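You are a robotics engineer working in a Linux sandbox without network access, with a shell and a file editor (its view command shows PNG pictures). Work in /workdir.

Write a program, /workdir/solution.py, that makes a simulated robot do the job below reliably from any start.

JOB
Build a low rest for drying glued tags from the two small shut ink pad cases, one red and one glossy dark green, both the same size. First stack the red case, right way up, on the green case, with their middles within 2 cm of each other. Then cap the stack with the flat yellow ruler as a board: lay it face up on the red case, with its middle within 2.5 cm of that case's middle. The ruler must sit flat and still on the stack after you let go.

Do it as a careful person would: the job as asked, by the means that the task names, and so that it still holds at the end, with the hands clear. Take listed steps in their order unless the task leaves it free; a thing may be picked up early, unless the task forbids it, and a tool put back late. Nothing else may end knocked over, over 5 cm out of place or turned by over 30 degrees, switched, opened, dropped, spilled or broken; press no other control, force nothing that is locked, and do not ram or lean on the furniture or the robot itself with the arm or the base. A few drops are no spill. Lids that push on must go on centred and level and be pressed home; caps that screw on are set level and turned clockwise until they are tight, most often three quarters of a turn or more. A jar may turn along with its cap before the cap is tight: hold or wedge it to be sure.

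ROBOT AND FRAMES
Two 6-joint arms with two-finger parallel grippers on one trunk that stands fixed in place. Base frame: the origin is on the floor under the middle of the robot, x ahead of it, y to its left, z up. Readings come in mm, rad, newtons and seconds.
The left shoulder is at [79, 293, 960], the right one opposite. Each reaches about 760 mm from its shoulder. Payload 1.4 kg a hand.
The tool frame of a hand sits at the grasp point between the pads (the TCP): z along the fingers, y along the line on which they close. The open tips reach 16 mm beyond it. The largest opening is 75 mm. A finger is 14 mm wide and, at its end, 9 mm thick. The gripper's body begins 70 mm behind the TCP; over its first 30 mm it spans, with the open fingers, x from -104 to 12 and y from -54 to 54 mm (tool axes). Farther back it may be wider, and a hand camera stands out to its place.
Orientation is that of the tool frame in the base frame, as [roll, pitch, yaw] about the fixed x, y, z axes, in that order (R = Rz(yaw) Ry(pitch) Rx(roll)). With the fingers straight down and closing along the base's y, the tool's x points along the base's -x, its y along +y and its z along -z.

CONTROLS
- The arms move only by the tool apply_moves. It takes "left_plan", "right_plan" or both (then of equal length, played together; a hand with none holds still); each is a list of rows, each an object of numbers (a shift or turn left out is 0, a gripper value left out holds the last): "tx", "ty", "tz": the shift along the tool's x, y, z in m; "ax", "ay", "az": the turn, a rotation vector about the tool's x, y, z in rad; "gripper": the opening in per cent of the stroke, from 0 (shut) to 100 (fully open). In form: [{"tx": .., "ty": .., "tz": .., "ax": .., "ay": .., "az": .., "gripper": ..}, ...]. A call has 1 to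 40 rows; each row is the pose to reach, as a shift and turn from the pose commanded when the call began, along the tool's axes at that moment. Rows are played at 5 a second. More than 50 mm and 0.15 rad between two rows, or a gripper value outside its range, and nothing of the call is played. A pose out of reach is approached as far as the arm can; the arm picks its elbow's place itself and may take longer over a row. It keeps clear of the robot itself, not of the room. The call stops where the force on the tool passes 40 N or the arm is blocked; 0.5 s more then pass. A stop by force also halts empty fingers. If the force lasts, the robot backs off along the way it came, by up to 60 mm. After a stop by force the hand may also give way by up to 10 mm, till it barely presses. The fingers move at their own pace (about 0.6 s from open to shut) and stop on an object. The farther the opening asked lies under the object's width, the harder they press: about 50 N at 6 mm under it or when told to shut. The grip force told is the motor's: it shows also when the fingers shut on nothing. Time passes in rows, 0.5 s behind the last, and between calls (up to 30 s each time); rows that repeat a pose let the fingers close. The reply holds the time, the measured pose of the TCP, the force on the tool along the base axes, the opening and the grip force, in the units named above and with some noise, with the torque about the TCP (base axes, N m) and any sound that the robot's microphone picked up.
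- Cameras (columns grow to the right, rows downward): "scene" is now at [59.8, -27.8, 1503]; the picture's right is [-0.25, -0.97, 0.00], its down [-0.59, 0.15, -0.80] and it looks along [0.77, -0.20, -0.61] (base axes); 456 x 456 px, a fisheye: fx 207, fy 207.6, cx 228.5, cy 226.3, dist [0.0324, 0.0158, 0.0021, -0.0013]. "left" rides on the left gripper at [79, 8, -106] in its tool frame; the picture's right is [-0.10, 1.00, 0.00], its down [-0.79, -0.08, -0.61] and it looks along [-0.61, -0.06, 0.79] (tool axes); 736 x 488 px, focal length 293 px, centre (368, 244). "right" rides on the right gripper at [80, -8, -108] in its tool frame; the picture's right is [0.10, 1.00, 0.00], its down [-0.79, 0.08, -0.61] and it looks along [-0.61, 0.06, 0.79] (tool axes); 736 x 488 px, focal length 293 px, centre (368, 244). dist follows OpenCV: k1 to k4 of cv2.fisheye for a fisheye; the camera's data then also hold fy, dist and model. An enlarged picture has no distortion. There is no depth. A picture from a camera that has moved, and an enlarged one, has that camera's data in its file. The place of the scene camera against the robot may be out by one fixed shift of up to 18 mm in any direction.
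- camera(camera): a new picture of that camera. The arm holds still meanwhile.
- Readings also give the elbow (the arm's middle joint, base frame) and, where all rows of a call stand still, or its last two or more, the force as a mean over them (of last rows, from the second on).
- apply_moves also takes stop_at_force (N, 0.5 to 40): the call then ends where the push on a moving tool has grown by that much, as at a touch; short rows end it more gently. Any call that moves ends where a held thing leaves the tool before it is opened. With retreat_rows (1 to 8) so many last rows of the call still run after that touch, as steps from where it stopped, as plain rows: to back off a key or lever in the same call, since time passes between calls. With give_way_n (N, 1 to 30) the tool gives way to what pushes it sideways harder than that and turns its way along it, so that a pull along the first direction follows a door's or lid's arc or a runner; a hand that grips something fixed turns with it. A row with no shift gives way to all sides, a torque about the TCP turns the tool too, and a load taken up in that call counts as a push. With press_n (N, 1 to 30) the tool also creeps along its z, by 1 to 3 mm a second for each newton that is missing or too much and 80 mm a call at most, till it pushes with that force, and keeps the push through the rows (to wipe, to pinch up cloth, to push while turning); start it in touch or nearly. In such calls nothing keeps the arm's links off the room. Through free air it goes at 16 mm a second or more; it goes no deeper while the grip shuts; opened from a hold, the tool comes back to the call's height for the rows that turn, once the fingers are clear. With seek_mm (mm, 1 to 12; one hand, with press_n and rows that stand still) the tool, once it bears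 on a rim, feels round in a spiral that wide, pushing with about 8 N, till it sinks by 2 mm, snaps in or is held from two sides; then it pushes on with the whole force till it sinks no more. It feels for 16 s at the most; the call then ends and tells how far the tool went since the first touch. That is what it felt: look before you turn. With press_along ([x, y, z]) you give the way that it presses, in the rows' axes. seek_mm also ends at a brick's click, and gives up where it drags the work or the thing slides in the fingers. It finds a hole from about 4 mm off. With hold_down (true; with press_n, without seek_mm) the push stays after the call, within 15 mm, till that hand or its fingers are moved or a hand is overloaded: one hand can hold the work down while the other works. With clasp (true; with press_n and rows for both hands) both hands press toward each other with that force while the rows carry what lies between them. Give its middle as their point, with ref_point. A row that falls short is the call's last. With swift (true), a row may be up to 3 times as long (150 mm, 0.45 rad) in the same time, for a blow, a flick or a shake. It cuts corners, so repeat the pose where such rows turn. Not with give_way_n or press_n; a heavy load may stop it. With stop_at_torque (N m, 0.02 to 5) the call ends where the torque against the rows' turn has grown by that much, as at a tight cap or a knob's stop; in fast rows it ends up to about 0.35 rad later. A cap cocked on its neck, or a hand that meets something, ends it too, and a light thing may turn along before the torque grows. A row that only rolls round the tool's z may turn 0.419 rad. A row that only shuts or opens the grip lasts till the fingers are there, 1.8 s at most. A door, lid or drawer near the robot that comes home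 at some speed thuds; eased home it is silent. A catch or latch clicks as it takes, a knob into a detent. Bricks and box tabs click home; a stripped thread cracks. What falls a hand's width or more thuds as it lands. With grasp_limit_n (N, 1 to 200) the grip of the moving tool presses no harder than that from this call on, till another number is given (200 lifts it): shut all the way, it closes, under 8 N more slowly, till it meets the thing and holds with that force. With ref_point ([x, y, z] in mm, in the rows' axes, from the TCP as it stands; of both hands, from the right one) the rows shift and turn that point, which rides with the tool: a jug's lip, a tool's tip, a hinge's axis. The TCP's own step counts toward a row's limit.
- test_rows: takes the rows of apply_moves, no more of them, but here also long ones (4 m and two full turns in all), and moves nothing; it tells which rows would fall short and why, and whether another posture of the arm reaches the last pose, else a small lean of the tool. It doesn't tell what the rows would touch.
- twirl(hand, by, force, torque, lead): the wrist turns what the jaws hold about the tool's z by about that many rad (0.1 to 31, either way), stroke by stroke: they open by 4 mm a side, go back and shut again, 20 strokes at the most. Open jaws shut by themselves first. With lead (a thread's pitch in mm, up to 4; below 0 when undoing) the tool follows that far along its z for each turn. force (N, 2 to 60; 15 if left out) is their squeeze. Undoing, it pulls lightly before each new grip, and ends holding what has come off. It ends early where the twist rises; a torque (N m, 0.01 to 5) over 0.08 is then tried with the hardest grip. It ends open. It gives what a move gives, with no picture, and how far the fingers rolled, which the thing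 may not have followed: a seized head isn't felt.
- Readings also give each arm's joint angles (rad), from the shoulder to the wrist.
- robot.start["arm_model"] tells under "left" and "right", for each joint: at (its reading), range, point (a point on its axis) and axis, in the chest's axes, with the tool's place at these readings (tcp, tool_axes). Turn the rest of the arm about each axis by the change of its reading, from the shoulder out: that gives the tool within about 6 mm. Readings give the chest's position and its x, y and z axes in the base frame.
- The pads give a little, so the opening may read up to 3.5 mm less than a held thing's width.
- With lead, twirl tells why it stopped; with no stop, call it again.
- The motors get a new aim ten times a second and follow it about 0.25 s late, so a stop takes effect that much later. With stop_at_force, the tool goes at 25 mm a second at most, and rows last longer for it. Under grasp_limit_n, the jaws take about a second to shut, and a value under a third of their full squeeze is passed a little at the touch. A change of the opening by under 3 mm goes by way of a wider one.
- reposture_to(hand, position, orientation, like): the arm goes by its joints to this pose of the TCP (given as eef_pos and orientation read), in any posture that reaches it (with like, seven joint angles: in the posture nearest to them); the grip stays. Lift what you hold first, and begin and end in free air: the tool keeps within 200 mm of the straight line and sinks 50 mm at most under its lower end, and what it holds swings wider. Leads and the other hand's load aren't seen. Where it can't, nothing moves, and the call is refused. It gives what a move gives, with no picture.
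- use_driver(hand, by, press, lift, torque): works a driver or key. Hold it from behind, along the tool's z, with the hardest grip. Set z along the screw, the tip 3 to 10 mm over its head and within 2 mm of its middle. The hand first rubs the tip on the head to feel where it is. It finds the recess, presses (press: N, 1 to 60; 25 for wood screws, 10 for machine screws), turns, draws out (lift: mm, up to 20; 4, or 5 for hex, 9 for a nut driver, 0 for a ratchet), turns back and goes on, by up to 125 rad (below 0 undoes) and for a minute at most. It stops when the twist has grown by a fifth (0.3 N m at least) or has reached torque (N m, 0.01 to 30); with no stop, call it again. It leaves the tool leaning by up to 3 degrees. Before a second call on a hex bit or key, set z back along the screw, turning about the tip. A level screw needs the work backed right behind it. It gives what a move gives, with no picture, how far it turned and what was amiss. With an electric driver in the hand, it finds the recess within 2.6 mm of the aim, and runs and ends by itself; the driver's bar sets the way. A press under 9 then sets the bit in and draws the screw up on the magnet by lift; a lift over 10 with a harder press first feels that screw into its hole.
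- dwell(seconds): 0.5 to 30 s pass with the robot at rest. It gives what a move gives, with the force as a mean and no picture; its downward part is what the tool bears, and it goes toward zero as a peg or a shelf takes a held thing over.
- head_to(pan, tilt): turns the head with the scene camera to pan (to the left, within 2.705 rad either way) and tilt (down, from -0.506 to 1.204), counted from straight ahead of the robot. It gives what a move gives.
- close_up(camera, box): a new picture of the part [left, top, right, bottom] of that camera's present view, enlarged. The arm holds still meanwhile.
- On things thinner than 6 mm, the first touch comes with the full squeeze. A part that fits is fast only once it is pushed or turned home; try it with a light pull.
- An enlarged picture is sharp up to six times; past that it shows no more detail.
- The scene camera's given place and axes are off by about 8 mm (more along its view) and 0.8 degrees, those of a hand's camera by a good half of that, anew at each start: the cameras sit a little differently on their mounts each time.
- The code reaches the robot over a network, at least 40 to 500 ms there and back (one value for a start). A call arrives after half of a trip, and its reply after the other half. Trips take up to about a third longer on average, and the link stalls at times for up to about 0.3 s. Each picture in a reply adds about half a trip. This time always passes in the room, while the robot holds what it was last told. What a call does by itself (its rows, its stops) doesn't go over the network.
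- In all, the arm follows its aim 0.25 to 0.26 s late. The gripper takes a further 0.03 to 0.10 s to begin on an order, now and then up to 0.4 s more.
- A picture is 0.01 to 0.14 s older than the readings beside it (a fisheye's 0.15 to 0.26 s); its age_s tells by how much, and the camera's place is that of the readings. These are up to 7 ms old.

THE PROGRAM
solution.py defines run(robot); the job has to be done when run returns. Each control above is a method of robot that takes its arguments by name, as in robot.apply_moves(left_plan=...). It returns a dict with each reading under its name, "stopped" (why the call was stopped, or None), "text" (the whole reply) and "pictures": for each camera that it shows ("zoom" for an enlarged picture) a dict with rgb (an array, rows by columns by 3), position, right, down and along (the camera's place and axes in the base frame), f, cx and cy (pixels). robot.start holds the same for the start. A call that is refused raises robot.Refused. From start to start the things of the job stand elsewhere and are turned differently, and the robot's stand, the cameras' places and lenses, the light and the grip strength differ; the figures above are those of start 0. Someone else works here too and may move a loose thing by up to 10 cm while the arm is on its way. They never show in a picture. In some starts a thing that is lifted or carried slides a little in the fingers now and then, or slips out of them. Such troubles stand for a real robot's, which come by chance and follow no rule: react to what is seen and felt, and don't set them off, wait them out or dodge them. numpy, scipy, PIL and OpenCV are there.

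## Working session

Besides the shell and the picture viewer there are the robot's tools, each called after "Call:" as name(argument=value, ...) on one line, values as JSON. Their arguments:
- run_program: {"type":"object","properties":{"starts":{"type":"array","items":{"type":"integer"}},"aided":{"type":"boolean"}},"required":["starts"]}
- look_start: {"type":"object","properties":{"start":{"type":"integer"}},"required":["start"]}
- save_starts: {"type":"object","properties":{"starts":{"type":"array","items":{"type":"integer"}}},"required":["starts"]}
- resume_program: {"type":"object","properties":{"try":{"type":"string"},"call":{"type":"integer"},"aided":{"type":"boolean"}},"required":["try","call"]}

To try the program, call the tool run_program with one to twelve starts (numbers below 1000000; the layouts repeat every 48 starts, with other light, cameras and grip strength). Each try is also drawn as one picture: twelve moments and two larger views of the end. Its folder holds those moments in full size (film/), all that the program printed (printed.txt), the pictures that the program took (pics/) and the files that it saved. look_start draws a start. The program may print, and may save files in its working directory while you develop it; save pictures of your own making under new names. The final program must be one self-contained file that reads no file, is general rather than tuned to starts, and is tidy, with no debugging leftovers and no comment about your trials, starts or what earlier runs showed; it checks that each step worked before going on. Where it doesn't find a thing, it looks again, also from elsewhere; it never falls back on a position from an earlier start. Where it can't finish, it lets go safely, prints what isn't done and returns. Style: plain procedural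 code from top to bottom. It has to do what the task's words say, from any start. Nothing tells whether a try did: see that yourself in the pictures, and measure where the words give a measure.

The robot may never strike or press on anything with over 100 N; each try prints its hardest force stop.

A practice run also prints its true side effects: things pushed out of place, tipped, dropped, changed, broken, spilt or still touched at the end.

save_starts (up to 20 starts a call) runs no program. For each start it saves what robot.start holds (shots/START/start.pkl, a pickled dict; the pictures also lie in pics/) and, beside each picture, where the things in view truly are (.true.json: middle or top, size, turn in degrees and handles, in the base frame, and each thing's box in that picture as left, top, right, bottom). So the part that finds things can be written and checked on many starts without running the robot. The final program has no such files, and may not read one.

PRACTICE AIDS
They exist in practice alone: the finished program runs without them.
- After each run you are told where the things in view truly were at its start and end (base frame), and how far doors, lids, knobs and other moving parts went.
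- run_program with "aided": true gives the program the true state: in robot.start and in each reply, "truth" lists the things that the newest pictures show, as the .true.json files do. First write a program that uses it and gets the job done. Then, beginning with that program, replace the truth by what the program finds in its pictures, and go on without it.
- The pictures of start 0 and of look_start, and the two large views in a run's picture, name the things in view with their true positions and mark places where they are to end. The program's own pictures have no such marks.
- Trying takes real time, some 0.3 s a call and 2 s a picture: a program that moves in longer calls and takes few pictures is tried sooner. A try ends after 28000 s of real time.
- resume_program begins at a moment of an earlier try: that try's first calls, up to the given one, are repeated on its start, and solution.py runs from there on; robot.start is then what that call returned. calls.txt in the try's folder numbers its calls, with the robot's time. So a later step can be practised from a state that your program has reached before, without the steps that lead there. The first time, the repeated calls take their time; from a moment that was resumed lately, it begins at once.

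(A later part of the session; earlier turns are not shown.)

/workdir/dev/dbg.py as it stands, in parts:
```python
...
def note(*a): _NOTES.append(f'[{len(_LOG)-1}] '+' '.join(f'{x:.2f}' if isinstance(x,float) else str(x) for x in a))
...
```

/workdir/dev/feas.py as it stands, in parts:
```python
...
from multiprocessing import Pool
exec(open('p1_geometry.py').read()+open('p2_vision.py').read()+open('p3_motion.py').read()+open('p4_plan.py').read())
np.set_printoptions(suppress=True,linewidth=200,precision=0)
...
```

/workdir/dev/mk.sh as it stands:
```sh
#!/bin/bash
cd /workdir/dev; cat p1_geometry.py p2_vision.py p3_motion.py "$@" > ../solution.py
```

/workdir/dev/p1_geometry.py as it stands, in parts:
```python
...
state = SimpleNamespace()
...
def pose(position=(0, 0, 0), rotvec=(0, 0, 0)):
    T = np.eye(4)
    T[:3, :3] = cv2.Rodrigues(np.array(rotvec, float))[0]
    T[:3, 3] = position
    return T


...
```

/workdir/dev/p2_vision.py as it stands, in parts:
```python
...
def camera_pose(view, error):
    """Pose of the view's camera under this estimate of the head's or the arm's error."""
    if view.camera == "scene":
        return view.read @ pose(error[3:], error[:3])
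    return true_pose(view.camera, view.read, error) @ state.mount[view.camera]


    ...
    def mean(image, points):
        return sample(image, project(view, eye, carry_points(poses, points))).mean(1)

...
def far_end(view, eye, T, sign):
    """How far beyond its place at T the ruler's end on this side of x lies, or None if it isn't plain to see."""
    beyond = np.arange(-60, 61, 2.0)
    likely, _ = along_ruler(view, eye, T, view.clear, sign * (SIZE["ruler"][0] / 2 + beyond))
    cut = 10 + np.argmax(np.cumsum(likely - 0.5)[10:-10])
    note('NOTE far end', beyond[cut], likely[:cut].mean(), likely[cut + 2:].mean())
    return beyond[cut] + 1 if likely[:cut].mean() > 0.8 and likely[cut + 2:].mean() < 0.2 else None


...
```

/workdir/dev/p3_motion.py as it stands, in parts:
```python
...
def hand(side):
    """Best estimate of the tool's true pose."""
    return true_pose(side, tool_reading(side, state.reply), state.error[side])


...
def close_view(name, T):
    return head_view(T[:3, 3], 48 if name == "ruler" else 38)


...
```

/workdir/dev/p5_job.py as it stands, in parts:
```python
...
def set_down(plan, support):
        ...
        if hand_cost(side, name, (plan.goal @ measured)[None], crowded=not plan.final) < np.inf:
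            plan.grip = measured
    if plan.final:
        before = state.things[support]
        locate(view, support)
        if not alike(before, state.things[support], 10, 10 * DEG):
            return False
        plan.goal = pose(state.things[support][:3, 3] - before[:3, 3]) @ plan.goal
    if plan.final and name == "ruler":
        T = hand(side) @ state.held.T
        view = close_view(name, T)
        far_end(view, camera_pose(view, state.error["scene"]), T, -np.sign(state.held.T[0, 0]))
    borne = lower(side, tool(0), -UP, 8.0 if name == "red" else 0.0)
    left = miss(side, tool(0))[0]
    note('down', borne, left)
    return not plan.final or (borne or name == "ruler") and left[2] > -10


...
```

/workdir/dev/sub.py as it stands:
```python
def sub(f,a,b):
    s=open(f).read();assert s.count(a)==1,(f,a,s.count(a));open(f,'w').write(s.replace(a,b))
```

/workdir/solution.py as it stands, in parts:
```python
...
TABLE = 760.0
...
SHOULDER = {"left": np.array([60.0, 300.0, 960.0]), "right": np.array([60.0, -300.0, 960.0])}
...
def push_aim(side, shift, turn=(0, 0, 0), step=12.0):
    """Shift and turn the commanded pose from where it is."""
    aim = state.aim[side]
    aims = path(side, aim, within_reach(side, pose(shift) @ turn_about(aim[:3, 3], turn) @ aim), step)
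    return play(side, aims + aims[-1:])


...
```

```bash
cd /workdir/dev; cat e7.py s.sh n.sh fin.py; python3 - <<'E'
from sub import sub
sub('p2_vision.py','''    """How far beyond its place at T the ruler's end on this side of x lies, or None if it isn't plain to see."""''','''    """How far beyond its place at T the ruler's end on this side of x lies; 0 unless that is plain to see."""''')
sub('p2_vision.py','''    return beyond[cut] + 1 if likely[:cut].mean() > 0.8 and likely[cut + 2:].mean() < 0.2 else None''','''    plain = likely[:cut].mean() > 0.8 and likely[cut + 2:].mean() < 0.2 and abs(beyond[cut]) > 5
    return np.clip(beyond[cut], -22, 22) if plain else 0.0''')
sub('p5_job.py','''    if plan.final and name == "ruler":
        T = hand(side) @ state.held.T
        view = close_view(name, T)
        far_end(view, camera_pose(view, state.error["scene"]), T, -np.sign(state.held.T[0, 0]))
''','''    if plan.final and name == "ruler":  # only the head sees how far along it is held
        held = state.held
        T, sign = hand(side) @ held.T, -np.sign(held.T[0, 0])
        view = close_view(name, T)
        slid = pose((sign * far_end(view, camera_pose(view, state.error["scene"]), T, sign), 0, 0))
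        held.T, held.taken, plan.grip = held.T @ slid, held.taken @ slid, np.linalg.inv(slid) @ plan.grip
''')
E
```

```text
_next=next_step
def next_step():
    step=_next()
    if step==('ruler','red') and not hasattr(state,'forced'):
        state.forced=True;state.face_up=False;return 'ruler',None
    return step
#!/bin/bash
# s.sh RUN : only the unusual events and plans of each start of a run
for d in $(ls -d /workdir/runs/$1*/ | sort -V); do echo "== $(basename $d)"; 
sed 's/\.0,/,/g; s/\.0\]/]/g; s/  */ /g; s/\[ /[/g; s/ \]/]/g; s/ err .*//' $d/notes.txt | python3 -c "
import sys,re
out=[];lastplan=None
for l in sys.stdin:
    l=l.strip();m=re.search(r'moved \[(\S+) (\S+)\] (\S+)',l);h=re.search(r'hold True \[(\S+) (\S+) (\S+)\] \[(\S+) (\S+) (\S+)\]',l)
    if ' plan ' in l: lastplan=l;continue
    if ' down ' in l:
        v=[float(x) for x in re.search(r'\[[^\]]*\] down[^\[]*\[([^\]]*)\]',l).group(1).split()]
        out.append(re.sub(r' goal.*','',lastplan.split('plan ')[1]).replace('final True','').replace('final False','ASIDE')+' '+re.sub(r'(\] down[^\]]*\]).*',r'\1',l))
    elif re.search('False|LOST|STOPPED|RESET|lean|NOTE',l) and not re.search('lower|rise|truth',l) or 'SURVEY' in l and '$2'!='' : out.append(l[:130])
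    elif m and (abs(float(m[1]))+abs(float(m[2]))>12 or abs(float(m[3]))>5): out.append(l)
    elif h and (max(abs(float(x)) for x in h.groups())>4): out.append(l)
print('\n'.join(out))
"; done
#!/bin/bash
# n.sh RUN [from] [to] [all]
f=$(ls -d /workdir/runs/$1*|head -1)/notes.txt
awk -v a=${2:-0} -v b=${3:-9999} '{k=substr($1,2)+0; if(k>=a&&k<=b)print}' $f | sed 's/ink p //g; s/\.0,/,/g; s/\.0\]/]/g; s/  */ /g; s/\[ /[/g; s/ \]/]/g; s/ [0-9.]*s$//' | if [ -z "$4" ]; then grep -vE ' lower | truth | rise ' | sed 's/ err .*//'; else cat; fi | cut -c1-140 | head -${N:-70}
# true final state of each start of a run, from the last truth in its log
import pickle,sys,glob,numpy as np,re
for d in [d for a in sys.argv[1:] for d in sorted(glob.glob(f'../runs/{a}*'),key=lambda s:int(s.split('start')[1]))]:
    L=pickle.load(open(d+'/log.pkl','rb'));last={};fz=0
    for l in L:
        r=l[2]
        for s in('left','right'):
            if s+'_contact_force' in r: fz=max(fz,np.linalg.norm(r[s+'_contact_force']))
        if 'truth' in r:
            T=r['truth'];T=T['things'] if isinstance(T,dict) else T
            p=[t for t in T if t['name']=='ink pad']
            if len(p)==2: last['pads']=sorted(p,key=lambda t:t['centre'][2])
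            for t in T:
                if t['name']=='ruler': last['ruler']=t
    if not last: print(d[8:],'maxF %.0f'%fz);continue
    g,r=last['pads'];u=last['ruler'];gap=lambda a,b:np.hypot(*(np.array(a['centre'])-b['centre'])[:2])
    ok=gap(g,r)<20 and gap(r,u)<25 and r['centre'][2]==788 and u['centre'][2] in(801,802) and u['tilt']<2 and r['tilt']<2
    print(d[8:],'OK ' if ok else 'BAD','red %.0f z%.0f t%s'%(gap(g,r),r['centre'][2],r['tilt']),'ruler %.0f z%.0f t%s'%(gap(r,u),u['centre'][2],u['tilt']),'maxF %.0f'%fz,len(L))
```

```bash
cd /workdir/dev; cat > e8.py <<'E'

# experiment: spoil the first placing of each thing
OFF={'red':(20,0),'ruler':(24,0)}
_lower=lower
def lower(side,goal,way,beyond):
    h=state.held
    if h and h.name in OFF and goal[2,3]>TABLE+28:
        T=goal@h.T;o=OFF.pop(h.name)
        to=SHOULDER[side]-goal[:3,3];d=T[:3,0]*np.sign(T[:3,0]@to)*o[0]+T[:3,1]*np.sign(T[:3,1]@to)*o[1];d[2]=0
        note('NOTE spoil',h.name,d);goal=pose(d)@goal
        push_aim(side,d)
    return _lower(side,goal,way,beyond)
E
./mk.sh p4_plan.py p5_job.py dbg.py e8.py; python3 -c "import ast;ast.parse(open('../solution.py').read())"
```

```text
(no output)
```

Call:
run_program(starts=[48,51,53,56,63], aided=true)

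```text
start 48: the program ran to its end; ended at 270 s after 190 calls; force stops 0; side effects: none; picture: runs/021_start48/film.png
truly, at the start (base frame, mm): ink pad middle [483.0, 45.0, 768.0], turned -40.0 degrees; ink pad middle [704.0, -59.0, 768.0], turned 44.0 degrees; ruler middle [530.0, 107.0, 761.0], turned 136.0 degrees; red ink pad lid middle [482.0, 43.0, 778.0], turned to -0.0 degrees (shut 0.0, open 150.0); card scrap middle [445.0, 325.0, 760.0], turned -31.0 degrees; black card strip middle [564.0, 246.0, 760.0]; gift tag middle [336.0, 435.0, 760.0], turned 53.0 degrees; patterned paper strip middle [637.0, 210.0, 761.0]; gift tag middle [276.0, 488.0, 760.0], turned 40.0 degrees; journal card middle [421.0, 506.0, 760.0], turned -49.0 degrees; corner rounder lever middle [552.0, 474.0, 809.0], turned to -0.0 degrees (shut 0.0, open 16.0); corner rounder middle [541.0, 463.0, 783.0], turned -45.0 degrees; white chenille tie middle [663.0, 348.0, 763.0]; green ink pad lid middle [706.0, -61.0, 778.0], turned to -0.0 degrees (shut 0.0, open 150.0); white chenille tie middle [690.0, 358.0, 777.0]; finished flipbook cover middle [703.0, 358.0, 772.0], turned to -0.0 degrees (shut 0.0, open 160.0)
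truly, at the end (base frame, mm): ink pad middle [689.0, -66.0, 788.0], turned 19.0 degrees; ink pad middle [704.0, -59.0, 768.0], turned 43.0 degrees; ruler middle [690.0, -67.0, 801.0], turned 150.0 degrees; gift tag middle [276.0, 488.0, 760.0], turned 40.0 degrees; gift tag middle [336.0, 435.0, 760.0], turned 53.0 degrees; gift tag middle [226.0, 552.0, 760.0], turned 57.0 degrees; journal card middle [357.0, 576.0, 760.0], turned -40.0 degrees; journal card middle [421.0, 506.0, 760.0], turned -49.0 degrees; journal card middle [283.0, 636.0, 760.0], turned -52.0 degrees; card scrap middle [445.0, 325.0, 760.0], turned -31.0 degrees; corner rounder lever middle [552.0, 474.0, 809.0], turned to -0.0 degrees (shut 0.0, open 16.0); rubber stamp middle [449.0, 647.0, 773.0], turned -50.0 degrees; rubber stamp middle [502.0, 594.0, 773.0], turned -41.0 degrees; corner rounder middle [541.0, 463.0, 783.0], turned -45.0 degrees; pencil middle [368.0, 792.0, 764.0], turned 43.0 degrees
truly, parts that move: red ink pad lid turns from 0 (shut) to 150 (open) degrees: -0 at the start, -0 to -0 on the way, -0 at the end; corner rounder lever turns from 0 (shut) to 16 (open) degrees: -0 at the start, -0 to -0 on the way, -0 at the end; green ink pad lid turns from 0 (shut) to 150 (open) degrees: -0 at the start, -0 to -0 on the way, -0 at the end; finished flipbook cover turns from 0 (shut) to 160 (open) degrees: -0 at the start, -0 to -0 on the way, -0 at the end; finished flipbook flap turns from -8 (shut) to 150 (open) degrees: -0 at the start, -0 to -0 on the way, -0 at the end; punch pliers handle turns from 0 (shut) to 19 (open) degrees: -0 at the start, -0 to -0 on the way, -0 at the end; white flipbook page turns from 0 (shut) to 125 (open) degrees: -0 at the start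, -0 to -0 on the way, -0 at the end; closure flap turns from 0 (shut) to 178 (open) degrees: 163 at the start, 163 to 163 on the way, 163 at the end
The red case lies on the green one, and the ruler on top.

start 51: the program ran to its end; ended at 504 s after 348 calls; force stops 0; side effects: none; picture: runs/021_start51/film.png
truly, at the start (base frame, mm): ink pad middle [532.0, 43.0, 768.0], turned -100.0 degrees; ink pad middle [679.0, -49.0, 768.0], turned -104.0 degrees; ruler middle [378.0, 271.0, 761.0], turned -52.0 degrees; red ink pad lid middle [530.0, 44.0, 778.0], turned to -0.0 degrees (shut 0.0, open 150.0); card scrap middle [410.0, 431.0, 760.0], turned -31.0 degrees; black card strip middle [529.0, 352.0, 760.0]; patterned paper strip middle [601.0, 316.0, 761.0]; gift tag middle [300.0, 541.0, 760.0], turned 53.0 degrees; green ink pad lid middle [677.0, -49.0, 778.0], turned to -0.0 degrees (shut 0.0, open 150.0); white chenille tie middle [628.0, 454.0, 763.0]; corner rounder lever middle [516.0, 580.0, 809.0], turned to -0.0 degrees (shut 0.0, open 16.0); journal card middle [385.0, 612.0, 760.0], turned -49.0 degrees; corner rounder middle [505.0, 569.0, 783.0], turned -45.0 degrees; white chenille tie middle [654.0, 464.0, 777.0]
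truly, at the end (base frame, mm): ink pad middle [685.0, -50.0, 788.0], turned -158.0 degrees; ink pad middle [679.0, -49.0, 768.0], turned -104.0 degrees; ruler middle [689.0, -52.0, 801.0], turned -30.0 degrees; gift tag middle [300.0, 541.0, 760.0], turned 53.0 degrees; card scrap middle [410.0, 431.0, 760.0], turned -31.0 degrees; gift tag middle [240.0, 594.0, 760.0], turned 40.0 degrees; journal card middle [385.0, 612.0, 760.0], turned -49.0 degrees; corner rounder lever middle [516.0, 580.0, 809.0], turned to -0.0 degrees (shut 0.0, open 16.0); journal card middle [321.0, 682.0, 760.0], turned -40.0 degrees; corner rounder middle [505.0, 569.0, 783.0], turned -45.0 degrees; journal card middle [247.0, 743.0, 760.0], turned -52.0 degrees; rubber stamp middle [466.0, 700.0, 773.0], turned -41.0 degrees; rubber stamp middle [413.0, 753.0, 773.0], turned -50.0 degrees; patterned paper strip middle [601.0, 316.0, 761.0]
truly, parts that move: red ink pad lid turns from 0 (shut) to 150 (open) degrees: -0 at the start, -0 to 0.1 on the way, -0 at the end; green ink pad lid turns from 0 (shut) to 150 (open) degrees: -0 at the start, -0 to -0 on the way, -0 at the end; corner rounder lever turns from 0 (shut) to 16 (open) degrees: -0 at the start, -0 to -0 on the way, -0 at the end; finished flipbook cover turns from 0 (shut) to 160 (open) degrees: -0 at the start, -0 to -0 on the way, -0 at the end; punch pliers handle turns from 0 (shut) to 19 (open) degrees: -0 at the start, -0 to -0 on the way, -0 at the end; corner rounder punch slides from 0 (shut) to 7 (open) mm: -0 at the start, -0 to -0 on the way, -0 at the end; finished flipbook flap turns from -8 (shut) to 150 (open) degrees: -0 at the start, -0 to -0 on the way, -0 at the end; closure flap turns from 0 (shut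) to 178 (open) degrees: 163 at the start, 163 to 163 on the way, 163 at the end
The red case lies on the green one, and the ruler on top.

start 53: the program ran to its end; ended at 202 s after 161 calls; force stops 0; side effects: none; picture: runs/021_start53/film.png
truly, at the start (base frame, mm): ink pad middle [594.0, 48.0, 768.0], turned -174.0 degrees; ink pad middle [553.0, -127.0, 768.0], turned 108.0 degrees; ruler middle [458.0, 102.0, 761.0], turned 61.0 degrees; card scrap middle [410.0, 361.0, 760.0], turned -31.0 degrees; green ink pad lid middle [555.0, -127.0, 778.0], turned to -0.0 degrees (shut 0.0, open 150.0); black card strip middle [529.0, 282.0, 760.0]; red ink pad lid middle [594.0, 50.0, 778.0], turned to -0.0 degrees (shut 0.0, open 150.0); patterned paper strip middle [601.0, 245.0, 761.0]; gift tag middle [301.0, 470.0, 760.0], turned 53.0 degrees; gift tag middle [240.0, 523.0, 760.0], turned 40.0 degrees; corner rounder lever middle [517.0, 510.0, 809.0], turned to -0.0 degrees (shut 0.0, open 16.0); journal card middle [385.0, 541.0, 760.0], turned -49.0 degrees
truly, at the end (base frame, mm): ink pad middle [540.0, -132.0, 788.0], turned -161.0 degrees; ink pad middle [553.0, -127.0, 768.0], turned 108.0 degrees; ruler middle [539.0, -131.0, 801.0], turned 18.0 degrees; gift tag middle [301.0, 470.0, 760.0], turned 53.0 degrees; gift tag middle [240.0, 523.0, 760.0], turned 40.0 degrees; journal card middle [385.0, 541.0, 760.0], turned -49.0 degrees; card scrap middle [410.0, 361.0, 760.0], turned -31.0 degrees; journal card middle [322.0, 612.0, 760.0], turned -40.0 degrees; gift tag middle [191.0, 587.0, 760.0], turned 57.0 degrees; corner rounder lever middle [517.0, 510.0, 809.0], turned to -0.0 degrees (shut 0.0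, open 16.0); corner rounder middle [506.0, 499.0, 783.0], turned -45.0 degrees; journal card middle [247.0, 672.0, 760.0], turned -52.0 degrees; rubber stamp middle [467.0, 629.0, 773.0], turned -41.0 degrees; rubber stamp middle [414.0, 682.0, 773.0], turned -50.0 degrees; pencil middle [364.0, 810.0, 764.0], turned 47.0 degrees; patterned paper strip middle [601.0, 245.0, 761.0]
truly, parts that move: green ink pad lid turns from 0 (shut) to 150 (open) degrees: -0 at the start, -0 to -0 on the way, -0 at the end; red ink pad lid turns from 0 (shut) to 150 (open) degrees: -0 at the start, -0 to -0 on the way, -0 at the end; corner rounder lever turns from 0 (shut) to 16 (open) degrees: -0 at the start, -0 to -0 on the way, -0 at the end; corner rounder punch slides from 0 (shut) to 7 (open) mm: -0 at the start, -0 to -0 on the way, -0 at the end; embosser lever turns from 0 (shut) to 28 (open) degrees: -0 at the start, -0 to -0 on the way, -0 at the end; punch pliers handle turns from 0 (shut) to 19 (open) degrees: -0 at the start, -0 to -0 on the way, -0 at the end; closure flap turns from 0 (shut) to 178 (open) degrees: 163 at the start, 163 to 163 on the way, 163 at the end
The red case lies on the green one, and the ruler on top.

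start 56: the program ran to its end; ended at 557 s after 461 calls; force stops 0; side effects: none; picture: runs/021_start56/film.png
truly, at the start (base frame, mm): ink pad middle [498.0, -153.0, 768.0], turned 143.0 degrees; ink pad middle [730.0, -188.0, 768.0], turned -149.0 degrees; ruler middle [529.0, 82.0, 761.0], turned 132.0 degrees; red ink pad lid middle [499.0, -151.0, 778.0], turned to -0.0 degrees (shut 0.0, open 150.0); card scrap middle [445.0, 325.0, 760.0], turned -31.0 degrees; black card strip middle [564.0, 246.0, 760.0]; patterned paper strip middle [637.0, 210.0, 761.0]; gift tag middle [336.0, 435.0, 760.0], turned 53.0 degrees; green ink pad lid middle [729.0, -186.0, 778.0], turned to -0.0 degrees (shut 0.0, open 150.0)
truly, at the end (base frame, mm): ink pad middle [730.0, -188.0, 788.0], turned -170.0 degrees; ink pad middle [730.0, -188.0, 768.0], turned -149.0 degrees; ruler middle [735.0, -190.0, 801.0], turned 10.0 degrees; gift tag middle [276.0, 488.0, 760.0], turned 40.0 degrees; gift tag middle [336.0, 435.0, 760.0], turned 53.0 degrees; gift tag middle [226.0, 552.0, 760.0], turned 57.0 degrees; journal card middle [357.0, 576.0, 760.0], turned -40.0 degrees; journal card middle [421.0, 506.0, 760.0], turned -49.0 degrees; journal card middle [283.0, 636.0, 760.0], turned -52.0 degrees; card scrap middle [445.0, 325.0, 760.0], turned -31.0 degrees; corner rounder lever middle [552.0, 474.0, 809.0], turned to -0.0 degrees (shut 0.0, open 16.0); rubber stamp middle [502.0, 594.0, 773.0], turned -41.0 degrees; corner rounder middle [541.0, 463.0, 783.0], turned -45.0 degrees; pencil middle [368.0, 792.0, 764.0], turned 43.0 degrees
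truly, parts that move: red ink pad lid turns from 0 (shut) to 150 (open) degrees: -0 at the start, -0 to -0 on the way, -0 at the end; green ink pad lid turns from 0 (shut) to 150 (open) degrees: -0 at the start, -0 to -0 on the way, -0 at the end; corner rounder lever turns from 0 (shut) to 16 (open) degrees: -0 at the start, -0 to -0 on the way, -0 at the end; corner rounder punch slides from 0 (shut) to 7 (open) mm: -0 at the start, -0 to -0 on the way, -0 at the end; punch pliers handle turns from 0 (shut) to 19 (open) degrees: -0 at the start, -0 to -0 on the way, -0 at the end; finished flipbook cover turns from 0 (shut) to 160 (open) degrees: -0 at the start, -0 to -0 on the way, -0 at the end; finished flipbook flap turns from -8 (shut) to 150 (open) degrees: -0 at the start, -0 to -0 on the way, -0 at the end; closure flap turns from 0 (shut) to 178 (open) degrees: 163 at the start, 163 to 163 on the way, 163 at the end
The red case lies on the green one, and the ruler on top.

start 63: the program ran to its end; ended at 477 s after 423 calls; force stops 0; side effects: none; picture: runs/021_start63/film.png
truly, at the start (base frame, mm): ink pad middle [583.0, -20.0, 768.0], turned 40.0 degrees; ink pad middle [671.0, 43.0, 768.0], turned 179.0 degrees; ruler middle [382.0, 203.0, 761.0], turned 128.0 degrees; card scrap middle [445.0, 396.0, 760.0], turned -31.0 degrees; black card strip middle [564.0, 317.0, 760.0]; gift tag middle [336.0, 506.0, 760.0], turned 53.0 degrees; patterned paper strip middle [637.0, 281.0, 761.0]; red ink pad lid middle [584.0, -21.0, 778.0], turned to -0.0 degrees (shut 0.0, open 150.0); journal card middle [420.0, 576.0, 760.0], turned -49.0 degrees; corner rounder lever middle [552.0, 545.0, 809.0], turned to -0.0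 degrees (shut 0.0, open 16.0); corner rounder middle [541.0, 534.0, 783.0], turned -45.0 degrees; green ink pad lid middle [671.0, 45.0, 778.0], turned to -0.0 degrees (shut 0.0, open 150.0); finished flipbook cover middle [703.0, 429.0, 772.0], turned to -0.0 degrees (shut 0.0, open 160.0); finished flipbook middle [712.0, 423.0, 768.0], turned -45.0 degrees
truly, at the end (base frame, mm): ink pad middle [673.0, 44.0, 788.0], turned 27.0 degrees; ink pad middle [671.0, 43.0, 768.0], turned 179.0 degrees; ruler middle [675.0, 43.0, 801.0], turned 158.0 degrees; gift tag middle [336.0, 506.0, 760.0], turned 53.0 degrees; gift tag middle [276.0, 559.0, 760.0], turned 40.0 degrees; card scrap middle [445.0, 396.0, 760.0], turned -31.0 degrees; journal card middle [420.0, 576.0, 760.0], turned -49.0 degrees; gift tag middle [226.0, 622.0, 760.0], turned 57.0 degrees; journal card middle [357.0, 647.0, 760.0], turned -40.0 degrees; corner rounder lever middle [552.0, 545.0, 809.0], turned to -0.0 degrees (shut 0.0, open 16.0); corner rounder middle [541.0, 534.0, 783.0], turned -45.0 degrees; journal card middle [283.0, 707.0, 760.0], turned -52.0 degrees; rubber stamp middle [449.0, 718.0, 773.0], turned -50.0 degrees; patterned paper strip middle [637.0, 281.0, 761.0]
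truly, parts that move: red ink pad lid turns from 0 (shut) to 150 (open) degrees: -0 at the start, -0 to -0 on the way, -0 at the end; corner rounder lever turns from 0 (shut) to 16 (open) degrees: -0 at the start, -0 to -0 on the way, -0 at the end; green ink pad lid turns from 0 (shut) to 150 (open) degrees: -0 at the start, -0 to -0 on the way, -0 at the end; finished flipbook cover turns from 0 (shut) to 160 (open) degrees: -0 at the start, -0 to -0 on the way, -0 at the end; corner rounder punch slides from 0 (shut) to 7 (open) mm: -0 at the start, -0 to -0 on the way, -0 at the end; punch pliers handle turns from 0 (shut) to 19 (open) degrees: -0 at the start, -0 to -0 on the way, -0 at the end; closure flap turns from 0 (shut) to 178 (open) degrees: 163 at the start, 163 to 163 on the way, 163 at the end; finished flipbook flap turns from -8 (shut) to 150 (open) degrees: -0 at the start, -0 to -0 on the way, -0 at the end
The red case lies on the green one, and the ruler on top.
```

```bash
cd /workdir/dev; python3 fin.py 021; ./s.sh 021 x | cut -c1-120
```

```text
021_start48 OK  red 17 z788 t0 ruler 1 z801 t0 maxF 13 191
021_start51 OK  red 6 z788 t0 ruler 4 z801 t0 maxF 17 349
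021_start53 OK  red 14 z788 t0 ruler 1 z801 t0 maxF 10 162
021_start56 OK  red 0 z788 t0 ruler 5 z801 t0 maxF 17 462
021_start63 OK  red 2 z788 t0 ruler 2 z801 t0 maxF 17 424
== 021_start48
[8] SURVEY [] gaps [246.4, 76.2]
[17] SURVEY [] gaps [246.3, 76.5]
left cost 5.3 tilt 20 back 0 ASIDE [31] down False True [1.4 0.5 -0.5]
[39] STOPPED stopped in row 13 (left hand): the held thing left the tool; the commanded pose is now the measured one
[39] AIM RESET 69.80
[39] LOST 0.00
[45] SURVEY [] gaps [289.5, 94.5]
right cost 2.0 tilt 50 back 13  [57] down False True [0. 0.9 2.1]
[68] NOTE spoil red [-18.9 -6.6 0.]
right cost 0.9 tilt 48 back 11  [78] down True [18.3 6.4 -1.4]
[92] SURVEY [] gaps [15.5, 236.1]
left cost 2.3 tilt 50 back 60  [108] down True True [-2.1 0.3 0.3]
[120] NOTE far end 8.00 1.0 0.010932296
[120] NOTE spoil ruler [-20.8 11.9 0.]
left cost 0.1 tilt 54 back 58  [124] down False [21.7 -12.2 -0.1]
[138] SURVEY [] gaps [15.1, 24.4]
left cost 2.2 tilt 50 back 60  [155] down False True [0. -0.7 4.2]
[167] NOTE far end 4.00 1.0 0.02485082
left cost 0.2 tilt 50 back 60  [176] down False [-0.1 -0.1 0.8]
[190] SURVEY [] gaps [14.3, 1.7]
== 021_start51
[8] SURVEY [] gaps [174, 275.9]
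right cost 1.3 tilt 50 back 4  [24] down False True [1.5 0.3 0.4]
[32] STOPPED stopped in row 10 (right hand): the held thing left the tool; the commanded pose is now the measured one
[32] AIM RESET 63.22
[32] LOST 0.10
[38] SURVEY [] gaps [119.9, 337.5]
right cost 1.3 tilt 50 back 4  [53] down False True [1.8 -0.3 0.3]
[59] STOPPED stopped in row 4 (right hand): the held thing left the tool; the commanded pose is now the measured one
[59] AIM RESET 92.57
[59] LOST 0.00
[70] SURVEY [] gaps [123.6, 329.3]
right cost 1.3 tilt 50 back 4  [82] down False True [2.7 1.8 -0.5]
[93] NOTE spoil red [-18.8 -6.8 0.]
right cost 0.9 tilt 46 back 6  [102] down True [15. 5.6 -11.3]
right cost 1.0 tilt 46 back 3  [118] down True [-0.9 -0.3 -8.1]
[133] SURVEY [] gaps [3.2, 442.3]
left cost 1.6 tilt 47 back 48  [150] down True True [-0.5 -1.3 -1.8]
[156] STOPPED stopped in row 6 (left hand): the held thing left the tool; the commanded pose is now the measured one
[156] AIM RESET 49.13
[156] LOST 0.00
[167] SURVEY [] gaps [3.1, 445.6]
left cost 1.6 tilt 47 back 48  [183] down True True [-2.3 0.5 -2.2]
[189] LOST 0.30
[200] SURVEY [] gaps [3.2, 452]
left cost 1.6 tilt 47 back 48  [215] down True True [0.8 0.7 -2.4]
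[222] hold True [0.8 -1.1 -3.7] [-1. -5. 0.3] ruler sunk -0.4
[226] look left red False
[227] NOTE far end 8.00 1.0 0.032362487
[227] NOTE spoil ruler [-21. 11.7 0.]
left cost 0.0 tilt 52 back 48  [231] down False [19.6 -10.8 -1.1]
[233] hold True [-0.6 0.3 2.8] [-0.7 4.4 -1.4] ruler sunk 1.3
[246] SURVEY [] gaps [2.8, 23.4]
left cost 1.6 tilt 50 back 36  [263] down False True [-0.5 1.8 4.4]
[272] hold True [-0.4 0.5 12.] [0.9 1.7 1.2] ruler sunk -9.3
[275] NOTE far end -40.00 0.5 0.049830914
left cost 0.1 tilt 52 back 35  [283] down True [-2.7 1.3 -17.5]
[292] NOTE far end -40.00 0.5 0.07095391
left cost 0.1 tilt 52 back 35  [301] down True [-2.6 2.1 -15.6]
[307] hold False [0. 0. -0.] [-0. 0. -0.] ruler sunk inf
[309] hold False [0. 0. -0.] [-0. 0. -0.] ruler sunk inf
[309] look left red False
[310] NOTE far end -40.00 0.5 0.07519418
left cost 0.1 tilt 52 back 35  [316] down True [-2.8 1.4 -15.5]
[322] hold False [0. 0. -0.] [-0. 0. -0.] ruler sunk inf
left cost inf tilt 50 back 35 ASIDE [334] down True [-2.4 1.9 -8.7]
[336] hold False [0. 0. -0.] [-0. 0. -0.] ruler sunk inf
[348] SURVEY [] gaps [5.8, 5.2]
== 021_start53
[8] SURVEY [] gaps [181, 146.4]
right cost 0.9 tilt 44 back 4  [24] down False True [-1.6 2.5 -0.4]
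[35] NOTE spoil red [-19. -6.1 0.]
right cost 0.0 tilt 44 back 4  [46] down True [15.3 4.6 0.3]
[61] SURVEY [] gaps [15.4, 249]
right cost 0.1 tilt 28 back 0  [78] down True True [-0.3 -0.7 0.4]
[90] NOTE far end 2.00 1.0 0.010399654
[90] NOTE spoil ruler [-22.8 -7.4 0.]
right cost 0.0 tilt 29 back -0  [98] down False [23.4 7.9 -0.8]
[112] SURVEY [] gaps [16, 24.9]
right cost 0.4 tilt 20 back 36  [127] down False True [0.6 1.4 5.]
[139] NOTE far end 0.00 1.0 0.014059743
right cost 0.0 tilt 19 back 37  [147] down False [0.3 0.1 -0.5]
[161] SURVEY [] gaps [14.1, 1.3]
== 021_start56
[8] SURVEY [] gaps [236.6, 237.9]
right cost 1.1 tilt 47 back 4  [23] down False True [0.5 0.8 -0.]
[31] STOPPED stopped in row 8 (right hand): the held thing left the tool; the commanded pose is now the measured one
[31] AIM RESET 26.13
[31] LOST 0.00
[37] SURVEY [] gaps [208, 212.3]
right cost 1.2 tilt 47 back 9  [51] down False True [0. 1.6 1.]
[62] NOTE spoil red [-19.7 -3.4 0.]
right cost 0.5 tilt 45 back 7  [72] down True [17. 3.1 -1.1]
[87] SURVEY [] gaps [15.2, 332.5]
[93] look left ruler False
[99] look left ruler True [589.6 127.2 760.] 132 moved [-4.8 -67.1] 0.3
left cost 3.9 tilt 28 back 0 ASIDE [115] down True True [-1.5 1.6 -1.1]
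[121] STOPPED stopped in row 6 (left hand): the held thing left the tool; the commanded pose is now the measured one
[121] AIM RESET 45.65
[121] LOST 0.00
[132] SURVEY [] gaps [15.5, 353.8]
left cost 3.9 tilt 28 back 0 ASIDE [148] down True True [0.2 0.7 -0.3]
left cost 3.8 tilt 29 back -0 ASIDE [163] down False [1.6 -0.2 -0.9]
[178] SURVEY [] gaps [15, 493.8]
right cost 0.8 tilt 40 back 24  [196] down True True [-0.2 0.3 -0.2]
[207] look right red False
[208] NOTE far end 6.00 1.0 0.006119564
[208] NOTE spoil ruler [-23.6 -4.3 0.]
right cost 0.1 tilt 40 back 25  [211] down False [23.3 4.2 -0.9]
[226] SURVEY [] gaps [15.7, 30.1]
right cost 0.8 tilt 40 back 24  [242] down False True [0.5 -0.1 4.3]
[253] look right red False
[254] NOTE far end 4.00 1.0 0.046722576
right cost 0.2 tilt 40 back 25  [263] down True [-4.1 -0.4 -4.]
[277] SURVEY [] gaps [17.6, 4]
right cost 1.3 tilt 40 back 48 ASIDE [293] down False True [0. 0.1 5.1]
right cost 5.2 tilt 40 back 48 ASIDE [311] down True [-2.9 -1.3 -6.5]
[325] SURVEY [] gaps [17.5, 150.9]
right cost 1.3 tilt 50 back 4  [340] down False True [2.1 0.7 1.]
[346] STOPPED stopped in row 4 (right hand): the held thing left the tool; the commanded pose is now the measured one
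[346] AIM RESET 46.88
[346] LOST 0.10
[357] SURVEY [] gaps [17.5, 151.9]
right cost 1.3 tilt 50 back 4  [372] down False True [0.4 0.1 -0.6]
right cost 0.1 tilt 50 back 5  [393] down True [-2.2 -0.3 0.7]
[407] SURVEY [] gaps [0.6, 154.3]
right cost 1.0 tilt 44 back 24  [424] down True True [-2.7 0.3 -0.8]
[435] look right red False
[436] NOTE far end -4.00 1.0 0.085444055
right cost 0.2 tilt 45 back 21  [446] down True [-2. -0.3 -2.9]
[461] SURVEY [] gaps [0.6, 5.7]
== 021_start63
[8] SURVEY [] gaps [108, 300.1]
right cost 1.7 tilt 50 back 9  [22] down False True [0.5 0.3 -0.6]
[33] NOTE spoil red [-17.5 -9.7 0.]
right cost 0.7 tilt 49 back 9  [44] down True [15.5 8.8 0.3]
[59] SURVEY [] gaps [15.1, 322.1]
left cost 0.7 tilt 40 back 24  [77] down True True [0.7 0.4 -0.3]
[89] NOTE far end 4.00 1.0 0.021761073
[89] NOTE spoil ruler [-22.4 8.5 0.]
left cost 0.1 tilt 41 back 24  [98] down False [22.6 -8.9 -1.1]
[113] look scene green False
[114] look scene green False
[118] look scene green False
[119] look scene green False
[120] look scene green False
[121] look scene green False
[122] look scene green False
[123] look scene green False
[124] look scene green False
[125] look scene green False
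[129] look scene green False
[130] look scene green False
[132] look right green False
[134] look right green False
[136] look right green False
[136] look right green False
[139] look left green False
[139] look left green False
[142] SURVEY [] gaps [16.8, 21.3]
left cost 0.7 tilt 35 back 24 ASIDE [159] down False True [-1.3 0.2 5.3]
left cost 3.5 tilt 35 back 23 ASIDE [178] down True [-2.6 1.9 -6.1]
[192] SURVEY [] gaps [15.2, 94.6]
left cost 0.8 tilt 44 back 24  [210] down True True [-1.7 2.4 -0.8]
[221] look left red False
[222] NOTE far end 2.00 1.0 0.044695046
left cost 0.0 tilt 45 back 21  [231] down False [0. -0.9 0.2]
[246] look scene green False
[247] look scene green False
[251] look scene green False
[252] look scene green False
[253] look scene green False
[254] look scene green False
[255] look scene green False
[256] look scene green False
[257] look scene green False
[258] look scene green False
[262] look scene green False
[263] look scene green False
[265] look right green False
[267] look right green False
[269] look right green False
[269] look right green False
[273] SURVEY [] gaps [20, 4.4]
left cost 1.2 tilt 35 back 48 ASIDE [289] down False True [-0.1 1.4 6.]
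left cost 3.3 tilt 36 back 47 ASIDE [308] down True [-1.8 1.7 -4.4]
[322] SURVEY [] gaps [21.1, 92]
right cost 1.8 tilt 50 back 13  [334] down False True [1.2 -0.6 0.3]
[336] hold True [-8.6 0. 3.1] [-0. -4.1 -0.] red sunk -2.7
[341] hold True [10.2 -0. -2.7] [-0. 0.2 0.] red sunk 2.6
right cost 0.9 tilt 47 back 15  [355] down True [-1.3 -0.7 -0.9]
[369] SURVEY [] gaps [3.8, 113.7]
left cost 1.0 tilt 44 back 24  [387] down True True [-2.8 1.6 0.2]
[399] NOTE far end 0.00 1.0 0.017366067
left cost 0.2 tilt 43 back 21  [408] down False [-0.4 0.2 -0.3]
[423] SURVEY [] gaps [3.5, 1.1]
```

```bash
cd /workdir/dev; cat last.py two.sh; N=200 ./n.sh 021_start51 246 300 all
```

```text
# last fit of several looks side by side: python last.py "RUN CALL name" ...
import sys,subprocess,cv2,numpy as np
I=[]
for a in sys.argv[1:]:
    o=subprocess.run('LAST=1 python look.py '+a,shell=True,capture_output=True,text=True);L=(o.stdout+o.stderr).strip().split('\n')
    k=max([i for i,l in enumerate(L) if l.startswith('fit')] or [0]);print('==',a);print('\n'.join(l[:170] for l in L[k:]))
    I.append(cv2.resize(cv2.imread('../pics/a.png'),(525,350),interpolation=cv2.INTER_AREA))
while len(I)%3: I.append(I[0]*0)
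cv2.imwrite('../pics/a.png',np.vstack([np.hstack(I[i:i+3]) for i in range(0,len(I),3)]))
#!/bin/bash
# two.sh "RUN CALL name" ... : side-by-side look.py pictures
i=0; for a in "$@"; do python look.py $a | cut -c1-220; cp ../pics/a.png /tmp/two$i.png; i=$((i+1)); done
python - $i <<'P'
import cv2,numpy as np,sys
n=int(sys.argv[1]);I=[cv2.resize(cv2.imread(f'/tmp/two{i}.png'),(750,500),interpolation=cv2.INTER_AREA) for i in range(n)]
if n%2: I.append(I[0]*0)
cv2.imwrite('/workdir/pics/a.png',np.vstack([np.hstack(I[i:i+2]) for i in range(0,len(I),2)]))
P
[246] look scene green True [688.7 -46.7 760.] 75 moved [0.9 1.6] 1.1 err [0.3 0.3 0.1] [-3.3 -3. -14.2]
[246] SURVEY [] gaps [2.8, 23.4]
[246] plan left cost 1.6 tilt 50 back 36 final True goal [691.3 -47.7 800.] 151
[248] truth [682, -50, 788] -159.0 0 | [679, -49, 768] -104.0 0 | ruler [662, -37, 801] -28.0 0
[248] face left 0.10262709 1.00
[248] look left ruler True [671.8 -35. 800.] 151 moved [-0.1 0.4] -0.3 err [0.4 2.2 0.8 2.2] [18.6 4.7 -1.4]
[248] plan left cost 1.6 tilt 50 back 36 final True goal [691.3 -48.7 800.] 151
[250] truth [682, -50, 788] -159.0 0 | [679, -49, 768] -104.0 0 | ruler [662, -37, 801] -28.0 0
[250] face left 0.13134214 0.85
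[250] look left ruler True [672.5 -33.7 800.] 151 moved [-0. -1.5] -0.4 err [0.2 2.3 0.9 2.2] [19.1 3.9 -2.7]
[252] lower [-0.5 0.8 -19.7] lag 8.77 [0.1 0.4 0.1] [-0.3, -0.2, 0.8]
[253] lower [-0.3 1. -18.8] lag 10.87 [0.1 0.4 0.1] [-0.1, -0.8, 2.1]
[254] lower [0.7 0.1 -15.7] lag 10.77 [-0. 0.2 0.1] [0.5, -0.9, 2.1]
[255] lower [2.1 -0.7 -5.8] lag 3.67 [-0.3 -0.7 -0.2] [-11.3, 7, 1.9]
[256] lower [-0.2 0.2 -6.9] lag 7.87 [-0.2 -0. -0.3] [-3.9, 2.5, 2.5]
[257] lower [-0.7 0.1 -5.1] lag 9.07 [-0.1 0.1 -0.1] [-7.2, 4.1, 1.6]
[258] lower [-0.9 0.2 -3.] lag 9.97 [-0.2 -0. -0.2] [-2.1, 0.9, 2.1]
[259] lower [-0.4 0.1 -0.6] lag 10.57 [0.1 -0.1 -0.2] [-0.5, -0.7, 1.8]
[260] lower [-0.2 0.5 1.5] lag 10.86 [-0.1 0.2 0.] [1, -0.6, 1.7]
[261] lower [0.3 -0.1 3.6] lag 10.26 [-0.1 0.2 0.] [-0.1, -0.7, 0.8]
[262] truth [682, -50, 788] -159.0 0 | [679, -49, 768] -104.0 0 | ruler [662, -37, 801] -28.0 0
[262] face left 0.08291587 0.83
[262] look left ruler True [672. -32. 800.] 151 moved [1.2 -1.3] 0.4 err [0.2 2.2 1. 2.3] [19.2 3.8 -3.8]
[263] down False True [-0.5 1.8 4.4] [-2.5 1.4 -3.8]
[264] width 32.70
[265] truth [682, -50, 788] -159.0 0 | [679, -49, 768] -104.0 0 | ruler [663, -38, 801] -28.0 0
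[265] hold True [0. -0.1 1.4] [-0. 0.2 0.] ruler sunk -1.3
[268] rise [1.8 -2.8 -10.9] [0.1 -0.8 0.1]
[270] truth [682, -50, 788] -159.0 0 | [679, -49, 768] -104.0 0 | ruler [663, -38, 866] -28.0 5
[270] hold True [0.2 -0.5 -3.8] [-1.4 -3.6 -0.6] ruler sunk 1.7
[270] plan left cost 0.1 tilt 54 back 35 final True goal [691.5 -47.5 800.] 151
[272] truth [682, -50, 788] -159.0 0 | [679, -49, 768] -104.0 0 | ruler [634, -87, 872] -28.0 6
[272] hold True [-0.4 0.5 12.] [0.9 1.7 1.2] ruler sunk -9.3
[272] look left red True [693.2 -47.1 780.] 20 moved [1.8 -0.3] -1.0 err [0.2 2.3 0.8 2.5] [18.5 3.2 -4.5]
[272] plan left cost 0.1 tilt 52 back 35 final True goal [693.2 -47.1 800.] 150
[274] truth [682, -50, 788] -159.0 0 | [679, -49, 768] -104.0 0 | ruler [683, -53, 813] -29.0 6
[274] hold True [0. -0.3 -0.1] [0. 0. -0.5] ruler sunk -9.2
[274] look left red True [693.1 -46.5 780.] 20 moved [0. 0.6] -0.3 err [0.2 2.2 0.6 2.4] [18.1 2.5 -2.7]
[275] NOTE far end -40.00 0.5 0.049830914
[276] lower [1.2 1. -23.5] lag 6.50 [0. -0.2 0.] [-1.8, 0.7, 1.4]
[277] lower [0.3 1. -20.7] lag 6.70 [-0.1 -0.1 0.] [-6.9, 3.6, 1.6]
[278] lower [-0.8 1.2 -20.7] lag 9.70 [-0. 0.2 0.] [5.7, -3.9, 0.3]
[279] lower [-2.1 1.5 -18.2] lag 10.30 [-0.1 0.8 0.] [-0.5, 0.4, 1.8]
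[280] lower [-2.3 1.8 -18.] lag 13.10 [-0. 1. -0.] [-2.4, -0.6, 1.6]
[281] lower [-2.6 1.5 -17.7] lag 15.80 [-0. 1. -0.] [0, -0.6, 2.5]
[282] lower [-2.7 1.4 -17.7] lag 18.80 [0. 1. -0.1] [-1.7, 0.2, 2.3]
[283] lower [-2.7 1.3 -17.5] lag 21.60 [-0.1 1. -0.1] [-3.4, 0.1, 3]
[283] down True [-2.7 1.3 -17.5]
[286] rise [6. -3.8 -12.1] [-0.1 -1.9 -0.2]
[287] plan left cost 0.1 tilt 52 back 35 final True goal [693.1 -46.5 800.] 150
[289] truth [682, -49, 788] -159.0 0 | [679, -49, 768] -104.0 0 | ruler [660, -95, 827] -30.0 5
[289] hold True [0.1 0.4 -0.8] [-0.1 -0.3 0.8] ruler sunk -8.6
[289] look left red True [693.3 -46.5 780.] 20 moved [0.2 -0.] -0.0 err [0.2 2.3 0.8 2.6] [18.6 2.4 -3.6]
[289] plan left cost 0.1 tilt 52 back 35 final True goal [693.3 -46.5 800.] 150
[291] truth [682, -49, 788] -159.0 0 | [679, -49, 768] -104.0 0 | ruler [685, -52, 815] -30.0 5
[291] hold True [0. -0.3 -0.7] [0.3 -0.2 -0.7] ruler sunk -8.0
[291] look left red True [693.4 -46.2 780.] 20 moved [0.2 0.3] -0.2 err [0.2 2.4 0.4 2.5] [18.1 1.6 -2.3]
[292] NOTE far end -40.00 0.5 0.07095391
[293] lower [1.1 0.4 -21.9] lag 6.19 [-0.1 -0.3 -0.2] [1.1, -0.7, 0.4]
[294] lower [0.5 0.1 -19.3] lag 6.59 [-0.1 -0.3 -0.2] [-1.2, -0.3, 2.1]
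[295] lower [-0.3 0.2 -18.7] lag 8.99 [-0.2 0. -0.2] [0.7, -0.3, 1.4]
[296] lower [-0.8 0.3 -18.2] lag 11.49 [-0.2 0.4 -0.2] [-1.7, 1.7, 1.7]
[297] lower [-1.6 1.2 -16.6] lag 12.99 [-0. 1. 0.] [-2.4, 1.5, 1.6]
[298] lower [-1.7 1.1 -16.3] lag 15.69 [-0.1 1. 0.] [-1.4, 1.5, 2.8]
[299] lower [-2.6 1.7 -16.1] lag 18.49 [-0.1 1. -0.1] [-3.9, 2.8, 2.9]
[300] lower [-3. 1.5 -15.9] lag 21.29 [0. 1. 0.] [-1.8, 1.2, 3.2]
```

```bash
cd /workdir/dev; python3 last.py "021_start51 265 held" "021_start51 270 held" "021_start51 272 held" "021_start51 274 held" "021_start51 307 held" "021_start51 336 held" | cut -c1-150
```

```text
== 021_start51 265 held
fit [] [ 0. -0.  0.]
   ruler [-23.    0.1  39.9] -180.0 3 3 like 0.47 merit 0.89 [0.550000011920929, 0.7699999809265137] rim[-0.3 -0.1] rim[ 0.2 -0.4] rim[-0.2  0. ]
held True
== 021_start51 270 held
fit [] [-0.  0.  0.]
   ruler [-19.9   0.6  42.2] -178.5 3 3 like 0.37 merit 0.90 [0.6100000143051147, 0.7900000214576721] rim[ 0.4 -0.6] rim[ 0.2 -0.2] rim[-0.4  0.2]
held True
== 021_start51 272 held
fit [] [ 0. -0.  0.]
   ruler [-29.8  -0.2  35.4] -179.9 3 3 like 0.38 merit 0.87 [0.699999988079071, 0.7400000095367432] rim[-0.2 -0.7] rim[ 0.  -0.3] rim[-0.8 -0.2]
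held True
== 021_start51 274 held
fit [] [-0. -0.  0.]
   ruler [-29.7   0.   35.5] -179.6 3 3 like 0.33 merit 0.87 [0.6899999976158142, 0.7400000095367432] rim[ 0.1 -0.4] rim[0.1 0. ] rim[-1.4 -0.6]
held True
== 021_start51 307 held
fit [] [0. 0. 0.]
   ruler [-11.7   0.1  46. ] -180.0 0 2 like 0.33 merit 0.00 0 rim:- rim:no rim:no
held False
== 021_start51 336 held
fit [] [0. 0. 0.]
   ruler [-11.1   0.1  46.2] -180.0 0 2 like 0.34 merit 0.00 0 rim:- rim:no rim:no
held False
```

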